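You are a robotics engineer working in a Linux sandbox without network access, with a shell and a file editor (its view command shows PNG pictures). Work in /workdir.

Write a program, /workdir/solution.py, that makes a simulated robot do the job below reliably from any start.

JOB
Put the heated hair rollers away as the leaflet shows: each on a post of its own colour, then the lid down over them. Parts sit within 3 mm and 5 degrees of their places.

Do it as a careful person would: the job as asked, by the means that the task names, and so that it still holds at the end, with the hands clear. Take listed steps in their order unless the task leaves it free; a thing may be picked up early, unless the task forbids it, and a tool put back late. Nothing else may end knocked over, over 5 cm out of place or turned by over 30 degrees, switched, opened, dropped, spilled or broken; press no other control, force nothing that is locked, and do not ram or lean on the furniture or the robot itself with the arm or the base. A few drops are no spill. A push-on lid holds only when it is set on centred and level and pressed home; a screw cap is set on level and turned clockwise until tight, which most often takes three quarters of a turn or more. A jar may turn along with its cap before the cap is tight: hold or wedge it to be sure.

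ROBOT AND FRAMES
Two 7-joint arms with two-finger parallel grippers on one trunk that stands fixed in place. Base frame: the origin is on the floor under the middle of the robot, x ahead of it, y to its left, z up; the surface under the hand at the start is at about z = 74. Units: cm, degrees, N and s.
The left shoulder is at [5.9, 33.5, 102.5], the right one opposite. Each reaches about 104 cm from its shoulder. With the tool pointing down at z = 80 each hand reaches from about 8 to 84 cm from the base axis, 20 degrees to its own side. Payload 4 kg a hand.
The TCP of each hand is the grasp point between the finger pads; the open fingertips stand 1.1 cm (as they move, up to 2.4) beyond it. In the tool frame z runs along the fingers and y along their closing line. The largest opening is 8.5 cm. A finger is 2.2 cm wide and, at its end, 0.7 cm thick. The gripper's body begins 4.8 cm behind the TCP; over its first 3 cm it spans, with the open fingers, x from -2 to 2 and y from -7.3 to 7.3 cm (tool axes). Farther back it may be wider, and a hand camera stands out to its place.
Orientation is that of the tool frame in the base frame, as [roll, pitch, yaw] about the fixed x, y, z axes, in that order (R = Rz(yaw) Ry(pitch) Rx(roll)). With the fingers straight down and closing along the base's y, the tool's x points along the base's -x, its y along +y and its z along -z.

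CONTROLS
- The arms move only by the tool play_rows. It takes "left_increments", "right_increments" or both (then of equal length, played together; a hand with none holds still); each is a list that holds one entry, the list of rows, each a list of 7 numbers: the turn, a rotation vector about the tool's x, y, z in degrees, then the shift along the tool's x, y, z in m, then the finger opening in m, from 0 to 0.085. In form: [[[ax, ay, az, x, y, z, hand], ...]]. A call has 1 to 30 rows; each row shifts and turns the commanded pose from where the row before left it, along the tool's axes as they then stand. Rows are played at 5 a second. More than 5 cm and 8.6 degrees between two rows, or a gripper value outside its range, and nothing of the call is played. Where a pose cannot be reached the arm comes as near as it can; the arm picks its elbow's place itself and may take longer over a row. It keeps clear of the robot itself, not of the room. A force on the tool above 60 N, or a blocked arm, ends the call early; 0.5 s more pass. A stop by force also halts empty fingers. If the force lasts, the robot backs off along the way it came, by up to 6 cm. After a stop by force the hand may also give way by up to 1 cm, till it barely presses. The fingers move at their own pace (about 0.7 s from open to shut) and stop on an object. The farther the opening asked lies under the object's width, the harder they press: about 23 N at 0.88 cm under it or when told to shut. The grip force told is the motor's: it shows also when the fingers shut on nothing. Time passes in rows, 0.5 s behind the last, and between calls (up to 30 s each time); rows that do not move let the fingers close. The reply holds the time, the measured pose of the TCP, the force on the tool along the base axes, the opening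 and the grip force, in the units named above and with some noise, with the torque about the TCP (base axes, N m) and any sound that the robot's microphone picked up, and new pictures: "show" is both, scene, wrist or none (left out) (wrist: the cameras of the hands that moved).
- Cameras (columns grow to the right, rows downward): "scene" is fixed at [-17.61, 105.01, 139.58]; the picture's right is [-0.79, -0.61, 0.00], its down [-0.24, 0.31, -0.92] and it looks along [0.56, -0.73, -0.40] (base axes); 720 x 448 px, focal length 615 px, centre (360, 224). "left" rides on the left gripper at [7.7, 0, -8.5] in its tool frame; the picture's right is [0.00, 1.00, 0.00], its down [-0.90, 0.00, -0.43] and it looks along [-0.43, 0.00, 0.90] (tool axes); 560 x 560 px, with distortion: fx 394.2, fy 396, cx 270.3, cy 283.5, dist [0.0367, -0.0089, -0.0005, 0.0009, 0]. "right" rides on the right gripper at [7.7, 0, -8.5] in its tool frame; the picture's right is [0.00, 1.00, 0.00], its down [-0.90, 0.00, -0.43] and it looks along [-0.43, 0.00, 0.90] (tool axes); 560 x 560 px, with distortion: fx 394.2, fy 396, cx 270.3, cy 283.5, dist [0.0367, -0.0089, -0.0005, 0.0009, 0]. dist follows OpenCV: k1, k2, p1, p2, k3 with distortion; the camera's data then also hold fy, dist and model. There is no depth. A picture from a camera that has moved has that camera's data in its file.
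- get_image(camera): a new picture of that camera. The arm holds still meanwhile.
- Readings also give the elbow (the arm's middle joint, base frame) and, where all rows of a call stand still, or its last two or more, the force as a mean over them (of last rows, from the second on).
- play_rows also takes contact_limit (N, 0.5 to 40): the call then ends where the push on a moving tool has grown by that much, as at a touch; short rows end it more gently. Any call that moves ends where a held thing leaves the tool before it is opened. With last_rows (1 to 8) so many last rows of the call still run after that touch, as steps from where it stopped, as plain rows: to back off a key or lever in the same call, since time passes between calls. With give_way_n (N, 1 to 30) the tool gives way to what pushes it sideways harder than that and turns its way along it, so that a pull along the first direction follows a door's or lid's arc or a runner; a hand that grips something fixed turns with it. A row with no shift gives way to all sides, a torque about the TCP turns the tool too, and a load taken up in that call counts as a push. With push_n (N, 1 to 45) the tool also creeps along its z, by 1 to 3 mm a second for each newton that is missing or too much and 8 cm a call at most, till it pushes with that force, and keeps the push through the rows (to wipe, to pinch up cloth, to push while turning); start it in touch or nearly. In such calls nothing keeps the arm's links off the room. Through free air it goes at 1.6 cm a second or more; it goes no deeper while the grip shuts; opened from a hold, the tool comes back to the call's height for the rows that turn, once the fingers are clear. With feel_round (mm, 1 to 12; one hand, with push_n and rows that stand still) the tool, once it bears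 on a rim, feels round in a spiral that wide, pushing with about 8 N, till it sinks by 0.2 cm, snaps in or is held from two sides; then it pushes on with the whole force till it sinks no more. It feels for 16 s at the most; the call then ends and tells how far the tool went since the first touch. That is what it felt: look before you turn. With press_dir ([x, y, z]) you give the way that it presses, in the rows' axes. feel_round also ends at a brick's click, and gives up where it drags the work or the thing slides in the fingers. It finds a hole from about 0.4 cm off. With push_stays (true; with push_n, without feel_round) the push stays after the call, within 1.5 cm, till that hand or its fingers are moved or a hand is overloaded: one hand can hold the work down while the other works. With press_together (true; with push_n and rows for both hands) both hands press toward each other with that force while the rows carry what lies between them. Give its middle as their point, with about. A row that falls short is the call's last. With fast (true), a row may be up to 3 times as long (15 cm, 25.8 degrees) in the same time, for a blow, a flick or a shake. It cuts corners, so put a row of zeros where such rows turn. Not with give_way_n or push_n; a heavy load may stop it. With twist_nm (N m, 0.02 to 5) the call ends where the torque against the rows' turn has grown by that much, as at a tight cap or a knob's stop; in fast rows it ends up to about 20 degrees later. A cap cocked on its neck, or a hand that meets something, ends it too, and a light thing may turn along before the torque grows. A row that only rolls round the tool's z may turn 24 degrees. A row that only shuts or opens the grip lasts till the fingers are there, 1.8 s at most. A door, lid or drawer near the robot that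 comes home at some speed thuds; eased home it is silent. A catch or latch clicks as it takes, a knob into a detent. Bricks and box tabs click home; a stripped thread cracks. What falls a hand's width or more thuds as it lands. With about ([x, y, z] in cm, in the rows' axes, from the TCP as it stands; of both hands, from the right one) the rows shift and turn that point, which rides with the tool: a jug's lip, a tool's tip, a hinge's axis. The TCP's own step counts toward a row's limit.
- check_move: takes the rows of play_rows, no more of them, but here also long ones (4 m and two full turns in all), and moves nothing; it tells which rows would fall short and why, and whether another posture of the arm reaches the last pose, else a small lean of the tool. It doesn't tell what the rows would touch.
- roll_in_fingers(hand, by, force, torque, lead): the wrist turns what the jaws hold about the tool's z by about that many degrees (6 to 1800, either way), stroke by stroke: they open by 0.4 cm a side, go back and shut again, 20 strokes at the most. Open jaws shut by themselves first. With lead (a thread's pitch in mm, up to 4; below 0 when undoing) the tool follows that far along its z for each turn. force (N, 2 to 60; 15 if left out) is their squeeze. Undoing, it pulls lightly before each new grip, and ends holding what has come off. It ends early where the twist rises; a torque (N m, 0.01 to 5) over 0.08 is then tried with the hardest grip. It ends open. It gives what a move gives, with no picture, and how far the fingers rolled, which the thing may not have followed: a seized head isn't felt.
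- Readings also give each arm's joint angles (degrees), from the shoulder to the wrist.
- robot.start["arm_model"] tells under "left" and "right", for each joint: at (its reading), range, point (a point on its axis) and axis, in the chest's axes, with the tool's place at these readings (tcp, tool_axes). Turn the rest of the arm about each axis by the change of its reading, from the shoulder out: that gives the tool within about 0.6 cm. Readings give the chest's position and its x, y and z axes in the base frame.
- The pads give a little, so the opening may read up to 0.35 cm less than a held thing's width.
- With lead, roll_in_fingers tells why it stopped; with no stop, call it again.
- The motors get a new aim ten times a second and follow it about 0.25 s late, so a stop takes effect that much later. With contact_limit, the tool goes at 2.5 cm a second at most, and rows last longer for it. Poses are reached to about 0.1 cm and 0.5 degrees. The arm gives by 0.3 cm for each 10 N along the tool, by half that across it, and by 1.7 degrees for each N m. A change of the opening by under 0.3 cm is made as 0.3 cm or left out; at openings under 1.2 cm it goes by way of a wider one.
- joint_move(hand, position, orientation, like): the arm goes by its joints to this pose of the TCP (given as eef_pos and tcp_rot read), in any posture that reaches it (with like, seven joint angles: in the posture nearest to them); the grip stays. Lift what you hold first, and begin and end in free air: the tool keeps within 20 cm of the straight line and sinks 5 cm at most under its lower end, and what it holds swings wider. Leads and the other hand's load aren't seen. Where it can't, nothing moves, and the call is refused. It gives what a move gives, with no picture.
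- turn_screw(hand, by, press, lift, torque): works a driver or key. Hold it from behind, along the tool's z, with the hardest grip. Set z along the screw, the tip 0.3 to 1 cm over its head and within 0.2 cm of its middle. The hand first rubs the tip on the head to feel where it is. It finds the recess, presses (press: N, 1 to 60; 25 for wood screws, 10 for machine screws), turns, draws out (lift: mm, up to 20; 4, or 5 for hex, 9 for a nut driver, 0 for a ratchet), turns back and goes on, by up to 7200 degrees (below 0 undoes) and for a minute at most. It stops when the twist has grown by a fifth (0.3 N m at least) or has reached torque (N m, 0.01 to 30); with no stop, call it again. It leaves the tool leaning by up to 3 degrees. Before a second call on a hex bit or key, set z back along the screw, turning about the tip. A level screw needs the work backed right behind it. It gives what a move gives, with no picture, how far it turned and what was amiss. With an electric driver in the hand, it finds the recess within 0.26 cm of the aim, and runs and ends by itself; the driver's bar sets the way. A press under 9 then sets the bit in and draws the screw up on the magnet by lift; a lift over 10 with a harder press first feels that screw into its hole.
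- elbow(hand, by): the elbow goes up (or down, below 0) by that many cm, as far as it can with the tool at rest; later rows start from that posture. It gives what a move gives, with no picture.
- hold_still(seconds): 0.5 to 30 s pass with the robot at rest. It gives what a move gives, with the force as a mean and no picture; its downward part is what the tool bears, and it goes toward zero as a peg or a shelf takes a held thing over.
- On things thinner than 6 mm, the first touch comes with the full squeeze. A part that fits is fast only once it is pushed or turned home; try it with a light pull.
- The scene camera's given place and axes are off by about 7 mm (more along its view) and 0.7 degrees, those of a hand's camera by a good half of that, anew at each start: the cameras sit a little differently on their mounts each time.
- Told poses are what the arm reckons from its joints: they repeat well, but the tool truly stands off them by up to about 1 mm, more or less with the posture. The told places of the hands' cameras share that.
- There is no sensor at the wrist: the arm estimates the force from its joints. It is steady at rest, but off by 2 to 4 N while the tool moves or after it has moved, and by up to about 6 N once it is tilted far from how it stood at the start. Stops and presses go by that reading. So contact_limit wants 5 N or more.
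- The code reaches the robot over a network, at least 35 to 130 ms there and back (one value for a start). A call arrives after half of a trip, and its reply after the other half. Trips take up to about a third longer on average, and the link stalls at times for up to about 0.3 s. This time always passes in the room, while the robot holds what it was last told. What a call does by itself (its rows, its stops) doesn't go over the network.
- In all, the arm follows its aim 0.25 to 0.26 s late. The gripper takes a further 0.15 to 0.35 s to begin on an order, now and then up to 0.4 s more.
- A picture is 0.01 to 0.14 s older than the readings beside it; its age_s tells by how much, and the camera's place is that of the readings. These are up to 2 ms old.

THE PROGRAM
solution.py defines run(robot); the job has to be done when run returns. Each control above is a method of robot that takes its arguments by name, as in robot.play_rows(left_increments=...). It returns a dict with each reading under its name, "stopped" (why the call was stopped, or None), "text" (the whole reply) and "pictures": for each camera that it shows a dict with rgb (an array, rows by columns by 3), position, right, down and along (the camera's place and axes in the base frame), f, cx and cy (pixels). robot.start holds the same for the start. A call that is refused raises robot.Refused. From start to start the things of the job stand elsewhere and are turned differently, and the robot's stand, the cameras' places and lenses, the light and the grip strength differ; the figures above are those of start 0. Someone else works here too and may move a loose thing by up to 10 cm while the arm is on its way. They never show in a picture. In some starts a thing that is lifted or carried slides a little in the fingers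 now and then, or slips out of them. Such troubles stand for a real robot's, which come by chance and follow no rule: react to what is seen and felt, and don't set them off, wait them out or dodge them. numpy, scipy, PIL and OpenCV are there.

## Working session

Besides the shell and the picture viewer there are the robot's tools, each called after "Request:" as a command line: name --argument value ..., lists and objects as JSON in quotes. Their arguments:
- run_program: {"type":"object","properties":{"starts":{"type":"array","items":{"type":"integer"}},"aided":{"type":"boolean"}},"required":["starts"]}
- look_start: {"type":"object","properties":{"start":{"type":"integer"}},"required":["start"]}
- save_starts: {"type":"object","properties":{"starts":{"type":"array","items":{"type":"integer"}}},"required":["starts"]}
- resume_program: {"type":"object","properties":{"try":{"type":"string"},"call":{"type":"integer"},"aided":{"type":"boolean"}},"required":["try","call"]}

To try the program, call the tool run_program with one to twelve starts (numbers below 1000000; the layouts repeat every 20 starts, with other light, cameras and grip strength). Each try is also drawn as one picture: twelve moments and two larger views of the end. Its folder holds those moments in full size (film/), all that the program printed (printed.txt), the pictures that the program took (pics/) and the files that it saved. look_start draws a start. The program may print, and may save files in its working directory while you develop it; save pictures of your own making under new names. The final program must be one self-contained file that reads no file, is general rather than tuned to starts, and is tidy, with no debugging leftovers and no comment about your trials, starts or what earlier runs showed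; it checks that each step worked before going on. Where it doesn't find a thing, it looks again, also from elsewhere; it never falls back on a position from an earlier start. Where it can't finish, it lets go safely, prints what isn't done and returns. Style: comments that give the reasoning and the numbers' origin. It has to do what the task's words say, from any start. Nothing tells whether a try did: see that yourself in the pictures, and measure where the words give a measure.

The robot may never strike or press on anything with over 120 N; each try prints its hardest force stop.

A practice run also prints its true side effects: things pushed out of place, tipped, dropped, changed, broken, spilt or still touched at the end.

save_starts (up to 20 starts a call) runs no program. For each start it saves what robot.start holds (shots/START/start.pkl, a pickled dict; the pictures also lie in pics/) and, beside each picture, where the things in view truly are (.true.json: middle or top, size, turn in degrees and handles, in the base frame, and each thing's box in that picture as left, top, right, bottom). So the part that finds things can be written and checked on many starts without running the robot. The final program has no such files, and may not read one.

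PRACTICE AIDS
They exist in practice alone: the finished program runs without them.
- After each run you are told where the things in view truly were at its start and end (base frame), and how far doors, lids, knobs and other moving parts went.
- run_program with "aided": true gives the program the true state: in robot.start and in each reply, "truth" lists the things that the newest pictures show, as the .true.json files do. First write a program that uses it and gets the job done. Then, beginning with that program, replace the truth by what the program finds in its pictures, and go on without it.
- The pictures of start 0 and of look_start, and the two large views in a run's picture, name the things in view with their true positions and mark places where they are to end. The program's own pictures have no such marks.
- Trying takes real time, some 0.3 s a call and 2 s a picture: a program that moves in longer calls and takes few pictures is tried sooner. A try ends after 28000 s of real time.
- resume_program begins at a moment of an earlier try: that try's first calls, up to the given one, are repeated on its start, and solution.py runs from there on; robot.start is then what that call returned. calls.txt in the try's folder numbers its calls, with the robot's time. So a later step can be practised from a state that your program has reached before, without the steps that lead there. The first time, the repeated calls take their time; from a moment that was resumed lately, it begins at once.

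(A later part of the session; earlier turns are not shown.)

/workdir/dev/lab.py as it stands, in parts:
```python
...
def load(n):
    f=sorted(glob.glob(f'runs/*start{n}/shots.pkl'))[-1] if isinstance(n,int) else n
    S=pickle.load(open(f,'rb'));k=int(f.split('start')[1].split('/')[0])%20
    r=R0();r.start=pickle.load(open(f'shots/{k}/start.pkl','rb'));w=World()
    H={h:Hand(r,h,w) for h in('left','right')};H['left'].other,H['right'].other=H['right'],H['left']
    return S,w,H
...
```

```bash
cd /workdir && cat src/g_plan.py
```

```text
# ---------------------------------------------------------------- choosing how to move a roller

Grip = namedtuple("Grip", "tool width cost")            # tool: its pose in the roller's frame
Plan = namedtuple("Plan", "cost roller hand grip aims")  # aims: the kinds of places to try, in order
SPINS = Pose(R=turns(Z, np.arange(0, 360, 15)))
WIDER_TO_TAKE, WIDER_TO_LEAVE = 1.2, 0.6                 # opening over the roller's width


def side_grip(roller, lean):
    """Across the roller near its closed end, the tool leaning by so much from the roller's axis.
    The fingers cover the top 2 cm, which leaves most of it free to sink between its neighbours."""
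    R, radius = turns(Y, lean) @ DOWN, roller.kind.radius
    depth, past = np.interp(abs(lean), [30, 75, 90], [1.0, 2.1, 3.1]), 1.0
    if abs(roller.pose.z[2]) < 0.7:
        # The corner of a fingertip (1.1 cm from its middle) is to stay 0.3 cm over the table.
        past = min(past, (radius - 0.3 - 1.1 * abs(R[2, 2])) / abs(R[0, 2]))
    p = (LENGTH / 2 - depth) * Z + (past - finger_tip(2 * radius)) * R[:, 2]
    return Grip(Pose(p, R), 2 * radius, (min(abs(lean), abs(abs(lean) - 90)) / 22) ** 2)


def end_grip(past):
    """By its two ends, for a lying roller that has no room beside it."""
    return Grip(Pose((finger_tip(LENGTH) - past) * X, np.array([-Y, Z, -X]).T), LENGTH, 6 - past)


def stances(world, spots, grip, opening, but=None, surcharge=0.0):
    """All tool poses that hold a roller at the spots with this grip, turned about its axis, and their costs."""
    tools = spots[:, None] @ SPINS @ grip.tool
    # Only level jaws come down on both sides of a roller at once.
    costs = (np.reshape(surcharge, (-1, 1)) + 12 * np.abs(tools.y[..., 2])).ravel()
    tools = join(tools)
    from_above = (tools.z[:, 2] < -0.1) & (np.abs(tools.y[:, 2]) < 0.6)
    costs[~from_above] = np.inf
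    if from_above.any():
        costs[from_above] += world.crowding(tools[from_above], round(opening, 1), but)
    return tools, costs


def pick_stances(world, roller, grip):
    return stances(world, join(roller.pose), grip, grip.width + WIDER_TO_TAKE, roller)


def drop_stances(world, spots, surcharge, grip):
    return stances(world, spots, grip, grip.width + WIDER_TO_LEAVE, None, surcharge)


def places(world, hands, kind, aim):
    """Poses for a roller, with a surcharge for each: on the free posts of its colour, or standing or lying on a bare
    place near the arm that is nearest to those posts. Lying, it should point so that a hand can stand it up."""
    seats = join(*(post.seat(world.heater) for post in world.free_posts(kind) or world.posts))
    if aim == "post":
        return seats, 0.0
    shoulder = min((hand.arm.shoulder for hand in hands), key=lambda s: norm(seats.p - s).min())
    spots = world.free_spots(shoulder)
    if aim == "stand":
        return Pose(spots[:14] + LENGTH / 2 * Z), 0.0
    spots = spots[:7, None]
    poses = join(Pose(spots + kind.radius * Z, lying(heading(shoulder - spots) + [0, 40, -40, 90, -90])))
    surcharge = np.full(len(poses), 40.0)
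    for sequel, extra in (("post", 0), ("stand", 8)):
        targets = places(world, hands, kind, sequel)
        for grip in grips(Roller(kind, poses[0]), sequel)[:2]:
            drops = drop_stances(world, *targets, grip)
            able = [(hand, cost) for hand in hands for cost, _ in islice(hand.choices(*drops), 1)]
            for i in range(len(poses) * bool(able)):
                picks = pick_stances(world, Roller(kind, poses[i]), grip)
                surcharge[i] = min([surcharge[i]] + [extra + drop + pick for hand, drop in able
                                                     for pick, _ in islice(hand.choices(*picks), 1)])
    return poses, surcharge


def grips(roller, aim):
    if roller.upright():
        return [side_grip(roller, lean) for lean in (0, 15, -15, 30, -30, 42)]
    if aim != "lay":
        return [side_grip(roller, lean) for lean in ((45, -45) if aim == "post" else (55, 65, 72))]
    return ([side_grip(roller, sign * lean) for lean in (90, 70, 110, 125, 140) for sign in (1, -1)]
            + [end_grip(past) for past in (0.6, 0.0)])


def best_plan(world, hands, rollers, aims):
    """The cheapest way to get one of the rollers to a place of the first kind in aims, or None."""
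    best, (spots, surcharge), drops = None, places(world, hands, rollers[0].kind, aims[0]), {}
    for roller in rollers:
        for grip in grips(roller, aims[0]):
            if not len(spots) or best and best.cost <= grip.cost:
                continue
            picks = pick_stances(world, roller, grip)
            for hand in hands:
                pick = next(hand.choices(*picks), None)
                if pick is None or best and best.cost <= grip.cost + pick[0]:
                    continue
                key = grip.tool.p.tobytes() + grip.tool.R.tobytes()
                if key not in drops:
                    drops[key] = drop_stances(world, spots, surcharge, grip)
                drop = next(hand.choices(*drops[key]), None)
                if drop and (best is None or grip.cost + pick[0] + drop[0] < best.cost):
                    best = Plan(grip.cost + pick[0] + drop[0], roller, hand, grip, aims)
    return best


def plan_move(world, hands, kind):
    """Straight onto a post where one grip reaches both ends. Else the roller is first stood up, or brought
    within the other arm's reach, or laid down pointing at the robot; at worst a neighbour makes way."""
    own = [roller for roller in world.loose if roller.kind is kind]
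    standing, lain = [r for r in own if r.upright()], [r for r in own if not r.upright()]
    tries = [(standing, ("post", "stand")), (lain, ("post", "stand", "lay")), (standing, ("stand",)),
             (lain, ("stand", "lay")), (lain, ("lay",))]
    for roller in sorted(world.loose, key=lambda r: min(norm(r.pose.p - o.pose.p) for o in own)):
        if roller not in own and min(norm(roller.pose.p - o.pose.p) for o in own) < 10:
            tries.append(([roller], ("stand",) if roller.upright() else ("lay",)))
    return next(filter(None, (best_plan(world, hands, rollers, aims) for rollers, aims in tries if rollers)), None)
```

```bash
cd /workdir && cat dev/aided_job.py dev/lab.py dev/sh2.py
```

```text
import pickle, time
np.set_printoptions(precision=2,suppress=True,linewidth=200)
def fill(w,T):
    for t in T:
        c=np.array(t['centre'])
        if t['name']=='roller board': w.board=Pose([c[0],c[1],74]);w.leaflet=(c[1]-22,c[1]+22)
    if w.board is None: w.board=Pose([68,10,74]);w.leaflet=(-10,32.3)
    old=w.loose;w.loose=[]
    for t in T:
        c=np.array(t['centre'])
        if t['name']=='roller heater': w.heater=Pose([c[0],c[1],t['foot_top_z'][0]],turns(Z,t['yaw']+90))@Pose([.12,0,0])
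        elif 'lid' in t['name']: w.lid=Pose([c[0],c[1],t['foot_top_z'][0]],turns(Z,t['yaw']+90))
        elif t['name'].endswith('roller') and c[2]<79:
            k=[k for k in KINDS if k.name in t['name']][0]
            o=[o for o in old if o.kind is k and norm(o.pose.p-c)<2 and o not in w.loose]
            if t['tilt']<45: R=np.eye(3)
            elif o and not o[0].upright(): h=heading(o[0].pose.z);R=lying(h+wrap(t['yaw']-h,90))
            else:
                d=c-w.board.p;e=np.abs(d[:2])-BOARD[:2]/2;out=heading(d*(X if e[0]>e[1] else Y));R=lying(out+wrap(t['yaw']-out,90))
            if o: o[0].pose=Pose(c,R);w.loose.append(o[0])
            else: w.loose.append(Roller(k,Pose(c,R)))
    new=[o for o in w.loose if o not in old]
    for o in old:
        if o not in w.loose:
            m=[n for n in new if n.kind is o.kind and norm(n.pose.p-o.pose.p)<12]
            if m: print('TRUTH MOVED',o.kind.name,o.pose.p,m[0].pose.p);new.remove(m[0])
            else: w.loose.append(o)
class Spy:
    def __init__(s,r): s.r=r;s.start=r.start;s.Refused=r.Refused;s.last=r.start
    def __getattr__(s,n):
        def f(**k):
            try: r=getattr(s.r,n)(**k)
            except s.r.Refused as e: print('  REFUSED',n,e,np.array(k.get('like',0)));raise
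            if n!='get_image':
                s.last=r;h=k.get('hand') or ('left' if 'left_increments' in k else 'right')
                extra=[l for l in r['text'].split('\n') if not l.startswith(('left_','right_','time','chest','truth')) and 'allow a turn' not in l]
                print(f"  {r['time']:6.1f} {n[:5]} {h[0]} n={len(k.get(h+'_increments',[[]])[0])} {k.get('contact_limit','')}",r[h+'_eef_pos'],r[h+'_tcp_rot'],'F',r[h+'_wrist_force'],'w',r[h+'_opening'],np.round(r[h+'_joint angles']).astype(int),extra or '')
            return r
        return f
def run(robot):
    robot=Spy(robot);w=World();fill(w,robot.start['truth']);shots=[]
    H=[Hand(robot,n,w) for n in('left','right')];H[0].other,H[1].other=H[1],H[0];state=dict(held=None,target=None)
    def keep(h,tag,r):
        P=r['pictures'][h.name]
        shots.append(dict(tag=tag,cam=h.name,pic={k:(cv2.imencode('.png',v)[1] if k=='rgb' else v) for k,v in P.items()},truth=r['truth'],p=np.array(h.pose.p),R=np.array(h.pose.R),width=h.width,filled=[p.filled for p in w.posts],
            oq=h.other.q,q=h.q,held=state['held'],target=state['target'],loose=[(o.kind.name,np.array(o.pose.p),np.array(o.pose.R)) for o in w.loose],heater=(np.array(w.heater.p),np.array(w.heater.R)),lid=w.lid and (np.array(w.lid.p),np.array(w.lid.R)) if False else None if w.lid is None else (np.array(w.lid.p),np.array(w.lid.R)),board=np.array(w.board.p)))
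    def look(h,tag,upd=True):
        r=robot.get_image(camera=h.name)
        if upd: fill(w,r['truth'])
        keep(h,tag,r);print('look',len(shots)-1,tag)
        return r['truth']
    def near(T,p):
        t=min(T,key=lambda t:norm(np.array(t['centre'])-p));return t['name'],t['centre'],t['tilt'],t['yaw']
    def gaze(h,point,dist,yaw,lean,tag):
        d=np.array([0,15,-15,30,-30,60,-60,180]);R=turns(Y,-lean)@turns(Z,yaw+d)@DOWN;tools=Pose(point-dist*R[:,:,2],R)
        for _,i in islice(h.choices(tools,np.abs(d)/5.),3):
            if h.travel(tools[i]): return look(h,tag)
        print('NOGAZE')
    try:
        for h in H: keep(h,'start',robot.start)
        for h in H: h.read(robot.elbow(hand=h.name,by=10));h.slide(h.aim.raised_to(TABLE+42));look(h,'high')
        for h in H:
            h.other.park();s=h.side;c=w.heater(HEATER[2]*Z)
            gaze(h,w.board((-2,30*s,0)),32,100*s,0,'side')
            for off,dist,yaw,lean in((5*s,28,100*s,0),(0,20,160*s,28),(-3*s,18,-100*s,0),(0,22,-100*s,20)): gaze(h,c+off*Y,dist,yaw,lean,'calib')
        for n in range(30):
            kind=next((k for k in KINDS if w.free_posts(k) and any(o.kind is k for o in w.loose)),None)
            if kind is None: break
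            p=plan_move(w,H,kind)
            if p is None: print('NOPLAN');w.loose=[o for o in w.loose if o.kind is not kind];continue
            h=p.hand;print('==',p.roller.kind.name,p.roller.pose.p,p.roller.upright(),h.name,p.aims,angle(p.grip.tool.z,-Z),p.grip.width)
            h.other.park();h.set_jaws(p.grip.width+WIDER_TO_TAKE)
            tools,c=pick_stances(w,p.roller,p.grip)
            for k,(c1,i) in enumerate(islice(h.choices(tools,c),6)):
                T=tools[i];down=line(backed_off(T),T);up=line(T,T.raised_to(CLEAR+7))
                if h.travel(backed_off(T),down,up): break
            else: print('NOROUTE pick');break
            b=p.roller.pose;G=b.inverse()@T;state['target']=(kind.name,np.array(b.p),np.array(b.R));look(h,'hover')
            if p.roller not in w.loose or norm(p.roller.pose.p-b.p)>.3: print('MOVED');continue
            h.play(line(h.aim,T+.5*(backed_off(T).p-T.p)));look(h,'near')
            if p.roller not in w.loose or norm(p.roller.pose.p-b.p)>.3: print('MOVED near');h.slide(backed_off(T));continue
            T=p.roller.pose@G
            h.play(line(h.aim,T),contact_limit=8);print('left to go',h.pose.p-T.p);h.set_jaws(0);g=p.grip.tool.inverse();state['held']=(p.roller.kind.name,np.array(g.p),np.array(g.R));state['target']=None
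            w.loose.remove(p.roller);h.load=[Roller(p.roller.kind,g).solid()]
            sp,su=places(w,H,p.roller.kind,p.aims[0]);tools,c=drop_stances(w,sp,su,p.grip)
            try:
                for k2,(c2,i) in enumerate(islice(h.choices(tools,c),6)):
                    D=tools[i];down=line(h.lifted(D),D);up=line(D,backed_off(D))
                    if h.travel(h.lifted(D),down,up): break
                else: print('NOROUTE place');break
                TR=look(h,'over',False);ex=(h.pose@g).p;t=near(TR,ex);print('HELD',t,ex)
                j=i//len(SPINS);off=ex-t[1];D=D+off*(np.abs(off)>.15)
                if not h.play(line(h.aim,D+(POST+.6 if p.aims[0]=='post' else 1.5)*Z)): raise Mishap('stopped')
            except Mishap as e:
                print('MISHAP',e);h.load=[];state['held']=None;h.set_jaws(8.5);look(h,'lost');h.slide(h.aim.raised_to(TABLE+32));look(h,'lost');continue
            TR=look(h,'low',False);ex=(h.pose@g).p;print('HELD',near(TR,ex),ex)
            ok=h.play(line(h.aim,D+-.1*Z,step=1),contact_limit=8);print('left to go',h.pose.p-D.p)
            h.set_jaws(p.grip.width+WIDER_TO_LEAVE);h.load=[];state['held']=None;h.play(line(h.aim,backed_off(D)))
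            if p.aims[0]=='post': w.free_posts(kind)[j].filled=True
            else: w.loose.append(Roller(p.roller.kind,sp[j]))
            TR=look(h,'after');print('RESULT',near(TR,sp[j].p),sp[j].p)
        h=H[0];h.other.park();h.set_jaws(4.0)
        G=Pose((LID[2]+.3+2.4)*Z,turns(Z,90)@DOWN);two=Pose(R=turns(Z,[0,180]))
        gaze(h,w.heater(HEATER[2]*Z),24,100,0,'check')
        for k in range(2):
            tools=w.lid@two@G
            for _,i in h.choices(tools,np.zeros(2)):
                T=tools[i]
                if h.travel(T+12*Z,line(T+12*Z,T)): break
            look(h,'lid hover')
        h.play(line(h.aim,T+4*Z));look(h,'lid near');h.play(line(h.aim,T),contact_limit=8);h.set_jaws(0);TR=look(h,'lid gripped');print(near(TR,w.lid.p+5*Z))
        h.load=lid_solids(G.inverse());w.lid=None;tools=w.heater@Pose(LEDGE*Z)@two@G
        for _,i in h.choices(tools,np.zeros(2)):
            D=tools[i]
            if h.travel(h.lifted(D),line(h.lifted(D),D)): break
        TR=look(h,'lid over',False);print([t for t in TR if 'lid' in t['name']],(h.pose@G.inverse()).p)
        h.play(line(h.aim,D+2*Z));look(h,'lid low',False)
        h.play(line(h.aim,D+-1.0*Z,step=.3),contact_limit=8);print('left to go',h.pose.p-D.p)
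        h.play(line(h.aim,h.aim+-1.5*Z,step=.15),contact_limit=30);print('left to go',h.pose.p-D.p)
        h.set_jaws(4);h.load=[];h.play(line(h.aim,D+12*Z));TR=look(h,'lid after');print([t for t in TR if 'lid' in t['name'] or 'heater' in t['name']])
    except Mishap as e: print('MISHAP END',e)
    finally:
        pickle.dump(shots,open('shots.pkl','wb'))
import sys,pickle,glob,time,os
for f in 'a_head b_geometry c_arm d_world e_vision e_finding f_hand g_plan'.split():
    if os.path.exists(f'src/{f}.py'): exec(compile(open(f'src/{f}.py').read(),f,'exec'))
np.set_printoptions(precision=2,suppress=True,linewidth=200)
class R0: pass
def load(n):
    f=sorted(glob.glob(f'runs/*start{n}/shots.pkl'))[-1] if isinstance(n,int) else n
    S=pickle.load(open(f,'rb'));k=int(f.split('start')[1].split('/')[0])%20
    r=R0();r.start=pickle.load(open(f'shots/{k}/start.pkl','rb'));w=World()
    H={h:Hand(r,h,w) for h in('left','right')};H['left'].other,H['right'].other=H['right'],H['left']
    return S,w,H
def mk(s,H):
    h=H[s['cam']];h.pose=Pose(s['p'],s['R']);h.width=s['width'];h.q=s['q'];h.other.q=s['oq']
    return View(dict(s['pic'],rgb=cv2.imdecode(s['pic']['rgb'],1)),h)
KN={k.name:k for k in KINDS}
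def setw(w,s):
    w.board=Pose(s['board']);w.leaflet=(w.board.p[1]-22,w.board.p[1]+22);w.heater=Pose(*s['heater']);w.lid=s['lid'] and Pose(*s['lid'])
    w.loose=[Roller(KN[k],Pose(p,R)) for k,p,R in s['loose']]
    for p,f in zip(w.posts,s['filled']): p.filled=f
def draw(view,items,sc=2,crop=None):
    im=cv2.resize(view.picture['rgb'][:,:,::-1].copy(),None,fx=sc,fy=sc,interpolation=cv2.INTER_CUBIC)
    for pose,parts,bl in items:
        for p in parts:
            pts,_=view.outline(pose,p.corners);pts=pts[view.sees(pose(pts),bl)]
            for u in view.pixels(pose(pts)): cv2.circle(im,tuple(((u+.5)*sc-.5).round().astype(int)),1 if sc>1 else 0,(0,255,255),-1)
    return im
def tile(t,cols,out='view/a.jpg'):
    t=list(t)
    while len(t)%cols:t.append(t[0]*0)
    cv2.imwrite(out,np.vstack([np.hstack(t[i:i+cols]) for i in range(0,len(t),cols)]),[cv2.IMWRITE_JPEG_QUALITY,93])
STARTS=[21,22,23,25,26,27,29,33,34,39]
import sys,pickle,cv2,numpy as np,glob
cols=int(sys.argv[1]);sc=float(sys.argv[2]);t=[]
for a in sys.argv[3:]:
    n,idx=a.split(':');S=pickle.load(open(sorted(glob.glob(f'runs/*{n}/shots.pkl'))[-1],'rb'))
    for i in eval('['+idx+']'):
        c=cv2.resize(cv2.imdecode(S[i]['pic']['rgb'],1)[:,:,::-1].copy(),None,fx=sc,fy=sc,interpolation=cv2.INTER_CUBIC if sc>1 else cv2.INTER_AREA)
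        cv2.putText(c,f"{n} {i} {S[i]['tag']} {S[i]['cam']}",(5,18),0,.55,(0,255,255));t.append(c)
while len(t)%cols:t.append(t[0]*0)
cv2.imwrite('view/a.jpg',np.vstack([np.hstack(t[i:i+cols]) for i in range(0,len(t),cols)]),[cv2.IMWRITE_JPEG_QUALITY,93])
```

```bash
cd /workdir && export OMP_NUM_THREADS=1 && python -c "
import pickle
S=pickle.load(open('runs/006_start21/shots.pkl','rb'))
print([(i,s['tag'],s['cam'][0]) for i,s in enumerate(S)])
print(S[3]['truth'])
print({k:v for k,v in S[3]['pic'].items() if k!='rgb'})
" && python dev/sh2.py 3 1 t21:0,1,2,3,4,5
```

```text
[(0, 'start', 'l'), (1, 'start', 'r'), (2, 'high', 'l'), (3, 'high', 'r'), (4, 'calib', 'l'), (5, 'calib', 'l'), (6, 'calib', 'l'), (7, 'hover', 'l'), (8, 'near', 'l'), (9, 'over', 'l'), (10, 'low', 'l'), (11, 'after', 'l'), (12, 'hover', 'l'), (13, 'near', 'l'), (14, 'over', 'l'), (15, 'low', 'l'), (16, 'after', 'l'), (17, 'hover', 'r'), (18, 'near', 'r'), (19, 'over', 'r'), (20, 'low', 'r'), (21, 'after', 'r'), (22, 'hover', 'l'), (23, 'near', 'l'), (24, 'over', 'l'), (25, 'low', 'l'), (26, 'after', 'l'), (27, 'hover', 'l'), (28, 'near', 'l'), (29, 'over', 'l'), (30, 'low', 'l'), (31, 'after', 'l'), (32, 'hover', 'r'), (33, 'near', 'r'), (34, 'over', 'r'), (35, 'low', 'r'), (36, 'after', 'r'), (37, 'hover', 'l'), (38, 'near', 'l'), (39, 'over', 'l'), (40, 'low', 'l'), (41, 'after', 'l'), (42, 'hover', 'l'), (43, 'near', 'l'), (44, 'over', 'l'), (45, 'low', 'l'), (46, 'after', 'l'), (47, 'hover', 'l'), (48, 'near', 'l'), (49, 'over', 'l'), (50, 'low', 'l'), (51, 'after', 'l'), (52, 'hover', 'l'), (53, 'near', 'l'), (54, 'over', 'l'), (55, 'low', 'l'), (56, 'after', 'l'), (57, 'hover', 'r'), (58, 'near', 'r'), (59, 'over', 'r'), (60, 'low', 'r'), (61, 'after', 'r'), (62, 'hover', 'r'), (63, 'near',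 'r'), (64, 'over', 'r'), (65, 'low', 'r'), (66, 'after', 'r'), (67, 'hover', 'l'), (68, 'near', 'l'), (69, 'over', 'l'), (70, 'low', 'l'), (71, 'after', 'l'), (72, 'hover', 'l'), (73, 'near', 'l'), (74, 'over', 'l'), (75, 'low', 'l'), (76, 'after', 'l'), (77, 'hover', 'l'), (78, 'near', 'l'), (79, 'over', 'l'), (80, 'low', 'l'), (81, 'after', 'l'), (82, 'hover', 'r'), (83, 'near', 'r'), (84, 'over', 'r'), (85, 'low', 'r'), (86, 'after', 'r'), (87, 'hover', 'l'), (88, 'near', 'l'), (89, 'over', 'l'), (90, 'low', 'l'), (91, 'after', 'l'), (92, 'lid hover', 'l'), (93, 'lid hover', 'l'), (94, 'lid near', 'l'), (95, 'lid gripped', 'l'), (96, 'lid over', 'l'), (97, 'lid low', 'l'), (98, 'lid after', 'l')]
[{'name': 'roller heater', 'centre': [61.8, 20.8, 79.4], 'size': [24.4, 17.4, 8.8], 'yaw': -85.0, 'tilt': 0, 'foot_top_z': [75.0, 83.8]}, {'name': 'large purple roller', 'centre': [43.7, 9.1, 77.1], 'size': [3.8, 3.8, 6.2], 'yaw': 8.0, 'tilt': 0, 'foot_top_z': [74.0, 80.2]}, {'name': 'large purple roller', 'centre': [47.1, -25.0, 75.9], 'size': [3.8, 3.8, 6.2], 'yaw': 172.0, 'tilt': 90, 'foot_top_z': [73.2, 78.5]}, {'name': 'large purple roller', 'centre': [64.1, -24.9, 75.9], 'size': [3.8, 3.8, 6.2], 'yaw': 177.0, 'tilt': 90, 'foot_top_z': [73.6, 78.1]}, {'name': 'large purple roller', 'centre': [78.7, 13.9, 78.1], 'size': [3.8, 3.8, 6.2], 'yaw': 173.0, 'tilt': 0, 'foot_top_z': [75.0, 81.2]}, {'name': 'medium pink roller', 'centre': [50.9, -10.9, 78.1], 'size': [3.0, 3.0, 6.2], 'yaw': 68.0, 'tilt': 0, 'foot_top_z': [75.0, 81.2]}, {'name': 'medium pink roller', 'centre': [48.0, 18.2, 78.1], 'size': [3.0, 3.0, 6.2], 'yaw': 36.0, 'tilt': 0, 'foot_top_z': [75.0, 81.2]}, {'name': 'medium pink roller', 'centre': [79.2, -12.2, 78.1], 'size': [3.0, 3.0, 6.2], 'yaw': -102.0, 'tilt':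 0, 'foot_top_z': [75.0, 81.2]}, {'name': 'medium pink roller', 'centre': [67.9, -11.5, 78.1], 'size': [3.0, 3.0, 6.2], 'yaw': -123.0, 'tilt': 0, 'foot_top_z': [75.0, 81.2]}, {'name': 'small teal roller', 'centre': [50.9, -4.2, 78.1], 'size': [2.3, 2.3, 6.2], 'yaw': 151.0, 'tilt': 0, 'foot_top_z': [75.0, 81.2]}, {'name': 'small teal roller', 'centre': [50.2, 1.4, 78.1], 'size': [2.3, 2.3, 6.2], 'yaw': -134.0, 'tilt': 0, 'foot_top_z': [75.0, 81.2]}, {'name': 'small teal roller', 'centre': [78.0, -18.5, 78.1], 'size': [2.3, 2.3, 6.2], 'yaw': -94.0, 'tilt': 0, 'foot_top_z': [75.0, 81.2]}, {'name': 'small teal roller', 'centre': [76.8, 19.6, 78.1], 'size': [2.3, 2.3, 6.2], 'yaw': -158.0, 'tilt': 0, 'foot_top_z': [75.0, 81.2]}, {'name': 'small teal roller', 'centre': [58.8, 3.1, 78.1], 'size': [2.3, 2.3, 6.2], 'yaw': 107.0, 'tilt': 0, 'foot_top_z': [75.0, 81.2]}, {'name': 'clear roller lid', 'centre': [62.5, 49.3, 80.3], 'size': [23.8, 16.8, 10.6], 'yaw': 133.0, 'tilt': 0, 'foot_top_z': [75.0, 85.6]}]
{'position': array([ 36.72, -11.96, 124.46]), 'right': array([-3.7e-03,  1.0e+00, -3.0e-04]), 'down': array([0.9024, 0.0035, 0.4309]), 'along': array([ 0.4309,  0.0013, -0.9024]), 'f': 394.2, 'cx': 270.3, 'cy': 283.5, 'fy': 396.0, 'dist': array([ 0.0367, -0.0089, -0.0005,  0.0009,  0.    ]), 'model': 'radial', 'age_s': 0.043}
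```

View /workdir/view/a.jpg

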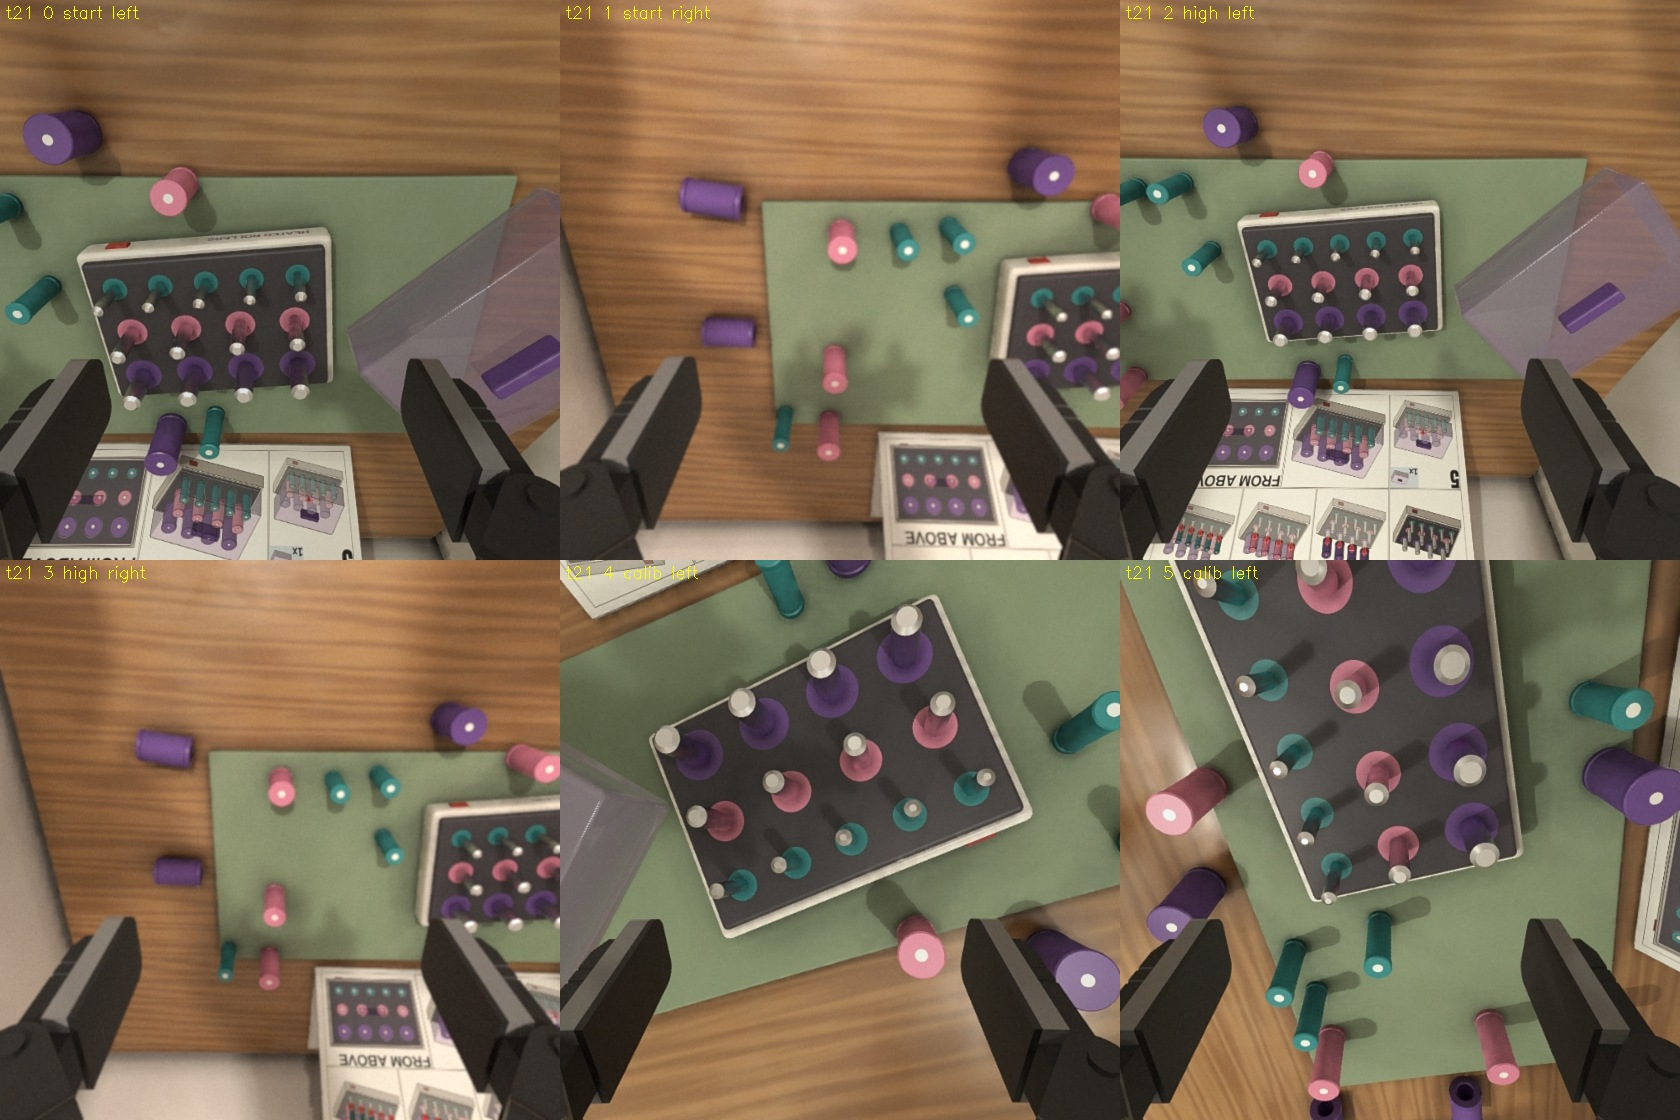

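View /workdir/start0/pics/000_scene.png

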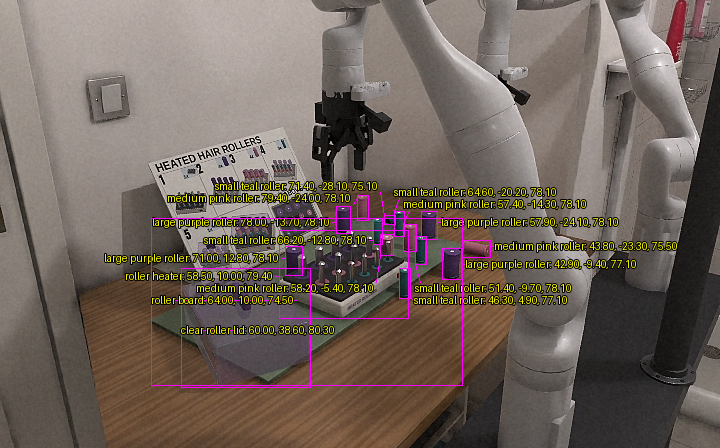

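```bash
cd /workdir && export OMP_NUM_THREADS=1 && cat > dev/s2.py <<'E'
import json,glob,numpy as np,pickle
for k in range(20):
    T={}
    for f in glob.glob(f'shots/{k}/pics/*.true.json'):
        d=json.load(open(f)); d=d if isinstance(d,list) else d.get('things',d)
        for t in d: T[(t['name'],tuple(t['centre']))]=t
    s=pickle.load(open(f'shots/{k}/start.pkl','rb'))
    b=[t for t in T.values() if t['name']=='roller board'];h=[t for t in T.values() if t['name']=='roller heater'];l=[t for t in T.values() if 'lid' in t['name']]
    R=np.array([t['centre'] for t in T.values() if t['name'].endswith('roller')])
    print(k,'B',b and b[0]['centre'][:2],b and b[0]['yaw'],'H',h[0]['centre'][:2],h[0]['yaw'],'L',l[0]['centre'],l[0]['yaw'],l[0]['tilt'],len(R),'x',R[:,0].min(),R[:,0].max(),'y',R[:,1].min(),R[:,1].max(),'lying',sum(t['tilt']>45 for t in T.values()),s['left_eef_pos'],s['right_eef_pos'])
E
python dev/s2.py; cat dev/fake.py dev/fk.sh
```

```text
0 B [64.0, 10.0] -90.0 H [58.5, 10.0] -90.0 L [60.0, 38.6, 80.3] 155.0 0 13 x 42.9 79.4 y -28.1 12.8 lying 2 [50.59, 19.87, 105.37] [46.02, -28.91, 102.65]
1 B [64.0, 15.0] -90.0 H [61.8, 20.8] -85.0 L [62.5, 49.3, 80.3] 133.0 0 13 x 43.7 79.2 y -25.0 19.6 lying 2 [52.37, 34.6, 102.02] [51.77, -16.45, 102.16]
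2 B [64.0, 5.0] -90.0 H [58.5, 5.0] -90.0 L [65.0, 33.9, 80.3] -107.0 0 13 x 42.4 83.8 y -33.2 11.9 lying 3 [51.75, 16.59, 101.59] [47.67, -26.14, 105.6]
3 B [] [] H [63.5, 17.5] -172.0 L [69.9, 42.2, 80.3] -87.0 0 13 x 49.7 88.6 y -29.8 0.9 lying 2 [42.61, 17.27, 111.02] [48.91, -23.68, 103.5]
4 B [64.0, 10.0] -90.0 H [58.5, 10.0] -90.0 L [58.3, 39.9, 80.3] 88.0 0 13 x 42.1 78.8 y -24.4 18.6 lying 0 [41.91, 18.95, 111.31] [50.02, -21.34, 101.11]
5 B [64.0, 5.0] -90.0 H [58.5, 5.0] -90.0 L [59.5, 36.5, 80.3] 6.0 0 13 x 44.3 78.4 y -34.3 12.4 lying 3 [45.37, 7.17, 107.87] [48.62, -39.61, 104.65]
6 B [64.0, 20.0] -90.0 H [58.5, 20.0] -90.0 L [63.9, 54.1, 80.3] -109.0 0 13 x 43.6 77.9 y -19.7 20.8 lying 3 [46.77, 27.7, 104.36] [44.56, -11.35, 110.11]
7 B [64.0, 5.0] -90.0 H [58.5, 5.0] -90.0 L [65.6, 39.1, 80.3] 102.0 0 13 x 42.9 78.7 y -34.3 4.5 lying 3 [52.95, 12.25, 102.72] [45.77, -29.41, 108.89]
8 B [64.0, 15.0] -90.0 H [58.5, 15.0] -90.0 L [62.3, 44.0, 80.3] -58.0 0 13 x 43.4 84.0 y -23.9 21.9 lying 2 [46.55, 28.01, 103.89] [50.01, -21.31, 105.99]
9 B [64.0, 5.0] -90.0 H [62.2, 9.0] 71.0 L [61.9, 38.9, 80.3] -174.0 0 13 x 43.8 79.9 y -33.6 10.9 lying 2 [43.24, 15.71, 105.71] [41.99, -18.71, 111.09]
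10 B [64.0, 0.0] -90.0 H [58.5, 0.0] -90.0 L [63.1, 29.3, 80.3] 112.0 0 13 x 41.6 79.0 y -38.3 8.7 lying 3 [51.34, 17.77, 100.6] [48.49, -24.59, 101.92]
11 B [64.0, 15.0] -90.0 H [58.5, 15.0] -90.0 L [63.3, 47.4, 80.3] -141.0 0 13 x 41.3 80.2 y -24.8 13.8 lying 3 [50.47, 20.29, 104.94] [43.54, -14.87, 105.99]
12 B [64.0, 10.0] -90.0 H [58.5, 10.0] -90.0 L [64.3, 37.4, 80.3] -20.0 0 13 x 43.3 79.7 y -27.0 4.6 lying 0 [51.83, 16.29, 103.67] [41.01, -20.79, 110.52]
13 B [64.0, 20.0] -90.0 H [64.0, 17.0] 14.0 L [63.6, 54.1, 80.3] 20.0 0 13 x 43.6 80.2 y -19.4 4.5 lying 3 [47.63, 26.25, 101.85] [50.56, -19.95, 101.39]
14 B [64.0, 20.0] -90.0 H [62.2, 20.3] -22.0 L [66.5, 50.6, 80.3] 34.0 0 13 x 43.1 78.6 y -20.4 17.9 lying 1 [51.54, 17.21, 103.36] [41.02, -20.84, 111.28]
15 B [64.0, 0.0] -90.0 H [58.5, 0.0] -90.0 L [65.1, 28.8, 80.3] 177.0 0 13 x 41.8 83.9 y -38.1 -4.4 lying 2 [45.31, 7.91, 106.76] [49.04, -34.11, 101.52]
16 B [64.0, 10.0] -90.0 H [58.5, 10.0] -90.0 L [66.8, 39.5, 80.3] 102.0 0 13 x 44.6 83.6 y -30.1 15.0 lying 3 [45.79, 29.27, 107.43] [44.06, -13.16, 110.01]
17 B [64.0, 10.0] -90.0 H [58.5, 10.0] -90.0 L [62.5, 35.5, 80.3] 0.0 0 13 x 44.5 78.4 y -24.2 16.5 lying 0 [41.87, 19.03, 110.61] [51.33, -17.76, 102.38]
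18 B [64.0, 5.0] -90.0 H [61.2, 4.7] 157.0 L [69.3, 31.9, 80.3] -83.0 0 13 x 42.1 79.7 y -31.6 -12.5 lying 0 [45.35, 7.47, 110.69] [45.79, -29.32, 105.62]
19 B [64.0, 10.0] -90.0 H [58.5, 10.0] -90.0 L [60.0, 39.3, 80.3] 36.0 0 13 x 42.6 77.1 y -29.1 17.1 lying 5 [53.08, 11.59, 101.77] [41.36, -20.13, 108.85]
"""kinematic stand-in for the robot, to exercise the planner"""
import sys,pickle,json,glob,time
for f in 'a_head b_geometry c_arm d_world f_hand g_plan'.split(): exec(compile(open(f'src/{f}.py').read(),f,'exec'))
np.set_printoptions(precision=1,suppress=True,linewidth=200)
class Fake:
    class Refused(Exception): pass
    def __init__(s,start):
        s.start=start;s.arm={h:Arm(start,h) for h in('left','right')};s.q={h:np.array([start[h+'_joint angles']],float) for h in s.arm}
        s.cmd={h:s.arm[h].forward(s.q[h])[2][0] for h in s.arm};s.op={h:8.5 for h in s.arm};s.t=0;s.jm=0;s.start=dict(start,**s.reply())
    def reply(s):
        r=dict(stopped=None,text='')
        for h in s.arm:
            r[h+'_eef_pos']=s.cmd[h].p.copy();r[h+'_tcp_rot']=Rotation.from_matrix(np.array(s.cmd[h].R)).as_euler('xyz',degrees=True);r[h+'_joint angles']=s.q[h][0];r[h+'_opening']=s.op[h];r[h+'_wrist_force']=[0,0,0]
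        return r
    def play_rows(s,left_increments=None,right_increments=None,**kw):
        h='left' if left_increments else 'right'
        for r in (left_increments or right_increments)[0]:
            r=np.array(r);assert norm(r[:3])<8.6 and norm(r[3:6])<.05,r
            s.cmd[h]=s.cmd[h]@nudge(np.r_[r[3:6]*100,r[:3]]);s.q[h]=s.arm[h].follow(s.q[h],s.cmd[h]);s.op[h]=r[6]*100;s.t+=.2
        s.t+=.6;return s.reply()
    def elbow(s,hand,by):
        a=s.arm[hand];s.q[hand]=a.follow(a.rough_postures(join(s.cmd[hand]),0,s.q[hand][0,5]),s.cmd[hand]);s.t+=2;return s.reply()
    def joint_move(s,hand,position,orientation,like):
        s.t+=np.abs(s.q[hand]-like).max()/20+1;s.jm+=1;s.q[hand]=np.array([like]);s.cmd[hand]=Pose(position,Rotation.from_euler('xyz',orientation,degrees=True).as_matrix());return s.reply()
def things(s):
    T={}
    for f in glob.glob(f'shots/{s}/pics/*.true.json'):
        for t in json.load(open(f))['things']: T[t['name'],tuple(t['centre'])]=t
    return list(T.values())
def fill(w,T):
    w.loose=[]
    for t in T:
        c=np.array(t['centre'])
        if t['name']=='roller board': w.board=Pose([c[0],c[1],74]);w.leaflet=(c[1]-21.2,c[1]+21.2)
    if w.board is None: w.board=Pose([68,10,74]);w.leaflet=(-10,32.3)
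    for t in T:
        c=np.array(t['centre'])
        if t['name']=='roller heater': w.heater=Pose([c[0],c[1],t['foot_top_z'][0]],turns(Z,t['yaw']+90))@Pose([.12,0,0])
        elif 'lid' in t['name']: w.lid=Pose([c[0],c[1],t['foot_top_z'][0]],turns(Z,t['yaw']+90))
        elif t['name'].endswith('roller'):
            k=[k for k in KINDS if k.name in t['name']][0]
            if t['tilt']<45: R=np.eye(3)
            else:
                d=c-w.board.p;e=np.abs(d[:2])-BOARD[:2]/2;out=heading(d*(X if e[0]>e[1] else Y));R=lying(out+wrap(t['yaw']-out,90));c[2]=74+k.radius
            w.loose.append(Roller(k,Pose(c,R)))
DBG={}
def sim(s,verbose=True):
    r=Fake(pickle.load(open(f'shots/{s}/start.pkl','rb')));w=World();fill(w,things(s))
    H=[Hand(r,n,w) for n in('left','right')];H[0].other,H[1].other=H[1],H[0];t0=time.time();log=[]
    for h in H: h.read(r.elbow(h.name,10))
    for n in range(22):
        kind=next((k for k in KINDS if w.free_posts(k) and any(o.kind is k for o in w.loose)),None)
        if kind is None: break
        p=plan_move(w,H,kind)
        if p is None: log.append('NOPLAN '+kind.name+str([o.pose.p for o in w.loose if o.kind is kind]));w.loose=[o for o in w.loose if o.kind is not kind];continue
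        h=p.hand;DBG.update(locals());h.other.park();h.set_jaws(p.grip.width+WIDER_TO_TAKE)
        tools,c=pick_stances(w,p.roller,p.grip)
        for k,(c1,i) in enumerate(islice(h.choices(tools,c),6)):
            T=tools[i];down=line(backed_off(T),T);up=line(T,T.raised_to(CLEAR+7))
            if h.travel(backed_off(T),down,up): break
        else: log.append('NOROUTE pick');DBG.update(locals());break
        h.play(down);h.set_jaws(p.grip.width);w.loose.remove(p.roller);h.load=[Roller(p.roller.kind,p.grip.tool.inverse()).solid()]
        sp,su=places(w,H,p.roller.kind,p.aims[0]);tools,c=drop_stances(w,sp,su,p.grip)
        for k2,(c2,i) in enumerate(islice(h.choices(tools,c),6)):
            D=tools[i];down=line(h.lifted(D),D);up=line(D,backed_off(D))
            if h.travel(h.lifted(D),down,up): break
        else: log.append('NOROUTE place');break
        h.play(down);h.set_jaws(p.grip.width+WIDER_TO_LEAVE);h.load=[];h.play(up)
        j=i//len(SPINS)
        if p.aims[0]=='post': w.free_posts(kind)[j].filled=True
        else: w.loose.append(Roller(p.roller.kind,sp[j]))
        log.append(f"{p.roller.kind.name[:2]}{'' if p.roller.upright() else 'L'}>{p.aims[0]}:{h.name[0]}{angle(p.grip.tool.z,-Z):.0f}{'E' if p.grip.width>6 else ''}({c1:.0f},{c2:.0f}){'!'*(k+k2)}"+(str(sp[j].p[:2]) if p.aims[0]!='post' else ''))
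    print(s,f'cpu {time.time()-t0:.0f} t {r.t:.0f} jm {r.jm}',' '.join(log),flush=True)
if __name__=='__main__':
    for s in eval(sys.argv[1]):
        try: sim(s)
        except Mishap as e: print(s,e,DBG["log"])
export OMP_NUM_THREADS=1; python dev/fake.py "range(0,10)" > view/f0.txt 2>&1 & python dev/fake.py "range(10,20)" > view/f1.txt 2>&1; wait; cat view/f0.txt view/f1.txt | sed -E 's/ [a-z]{2}>post:[lr][0-9]+\([0-9]+,[0-9]+\)( |$)/ . /g; s/ [a-z]{2}>post:[lr][0-9]+\([0-9]+,[0-9]+\)( |$)/ . /g'
```

```bash
cd /workdir && export OMP_NUM_THREADS=1 && python dev/sh2.py 3 1 t21:8,10,18,20,73,75
```

```text
(no output)
```

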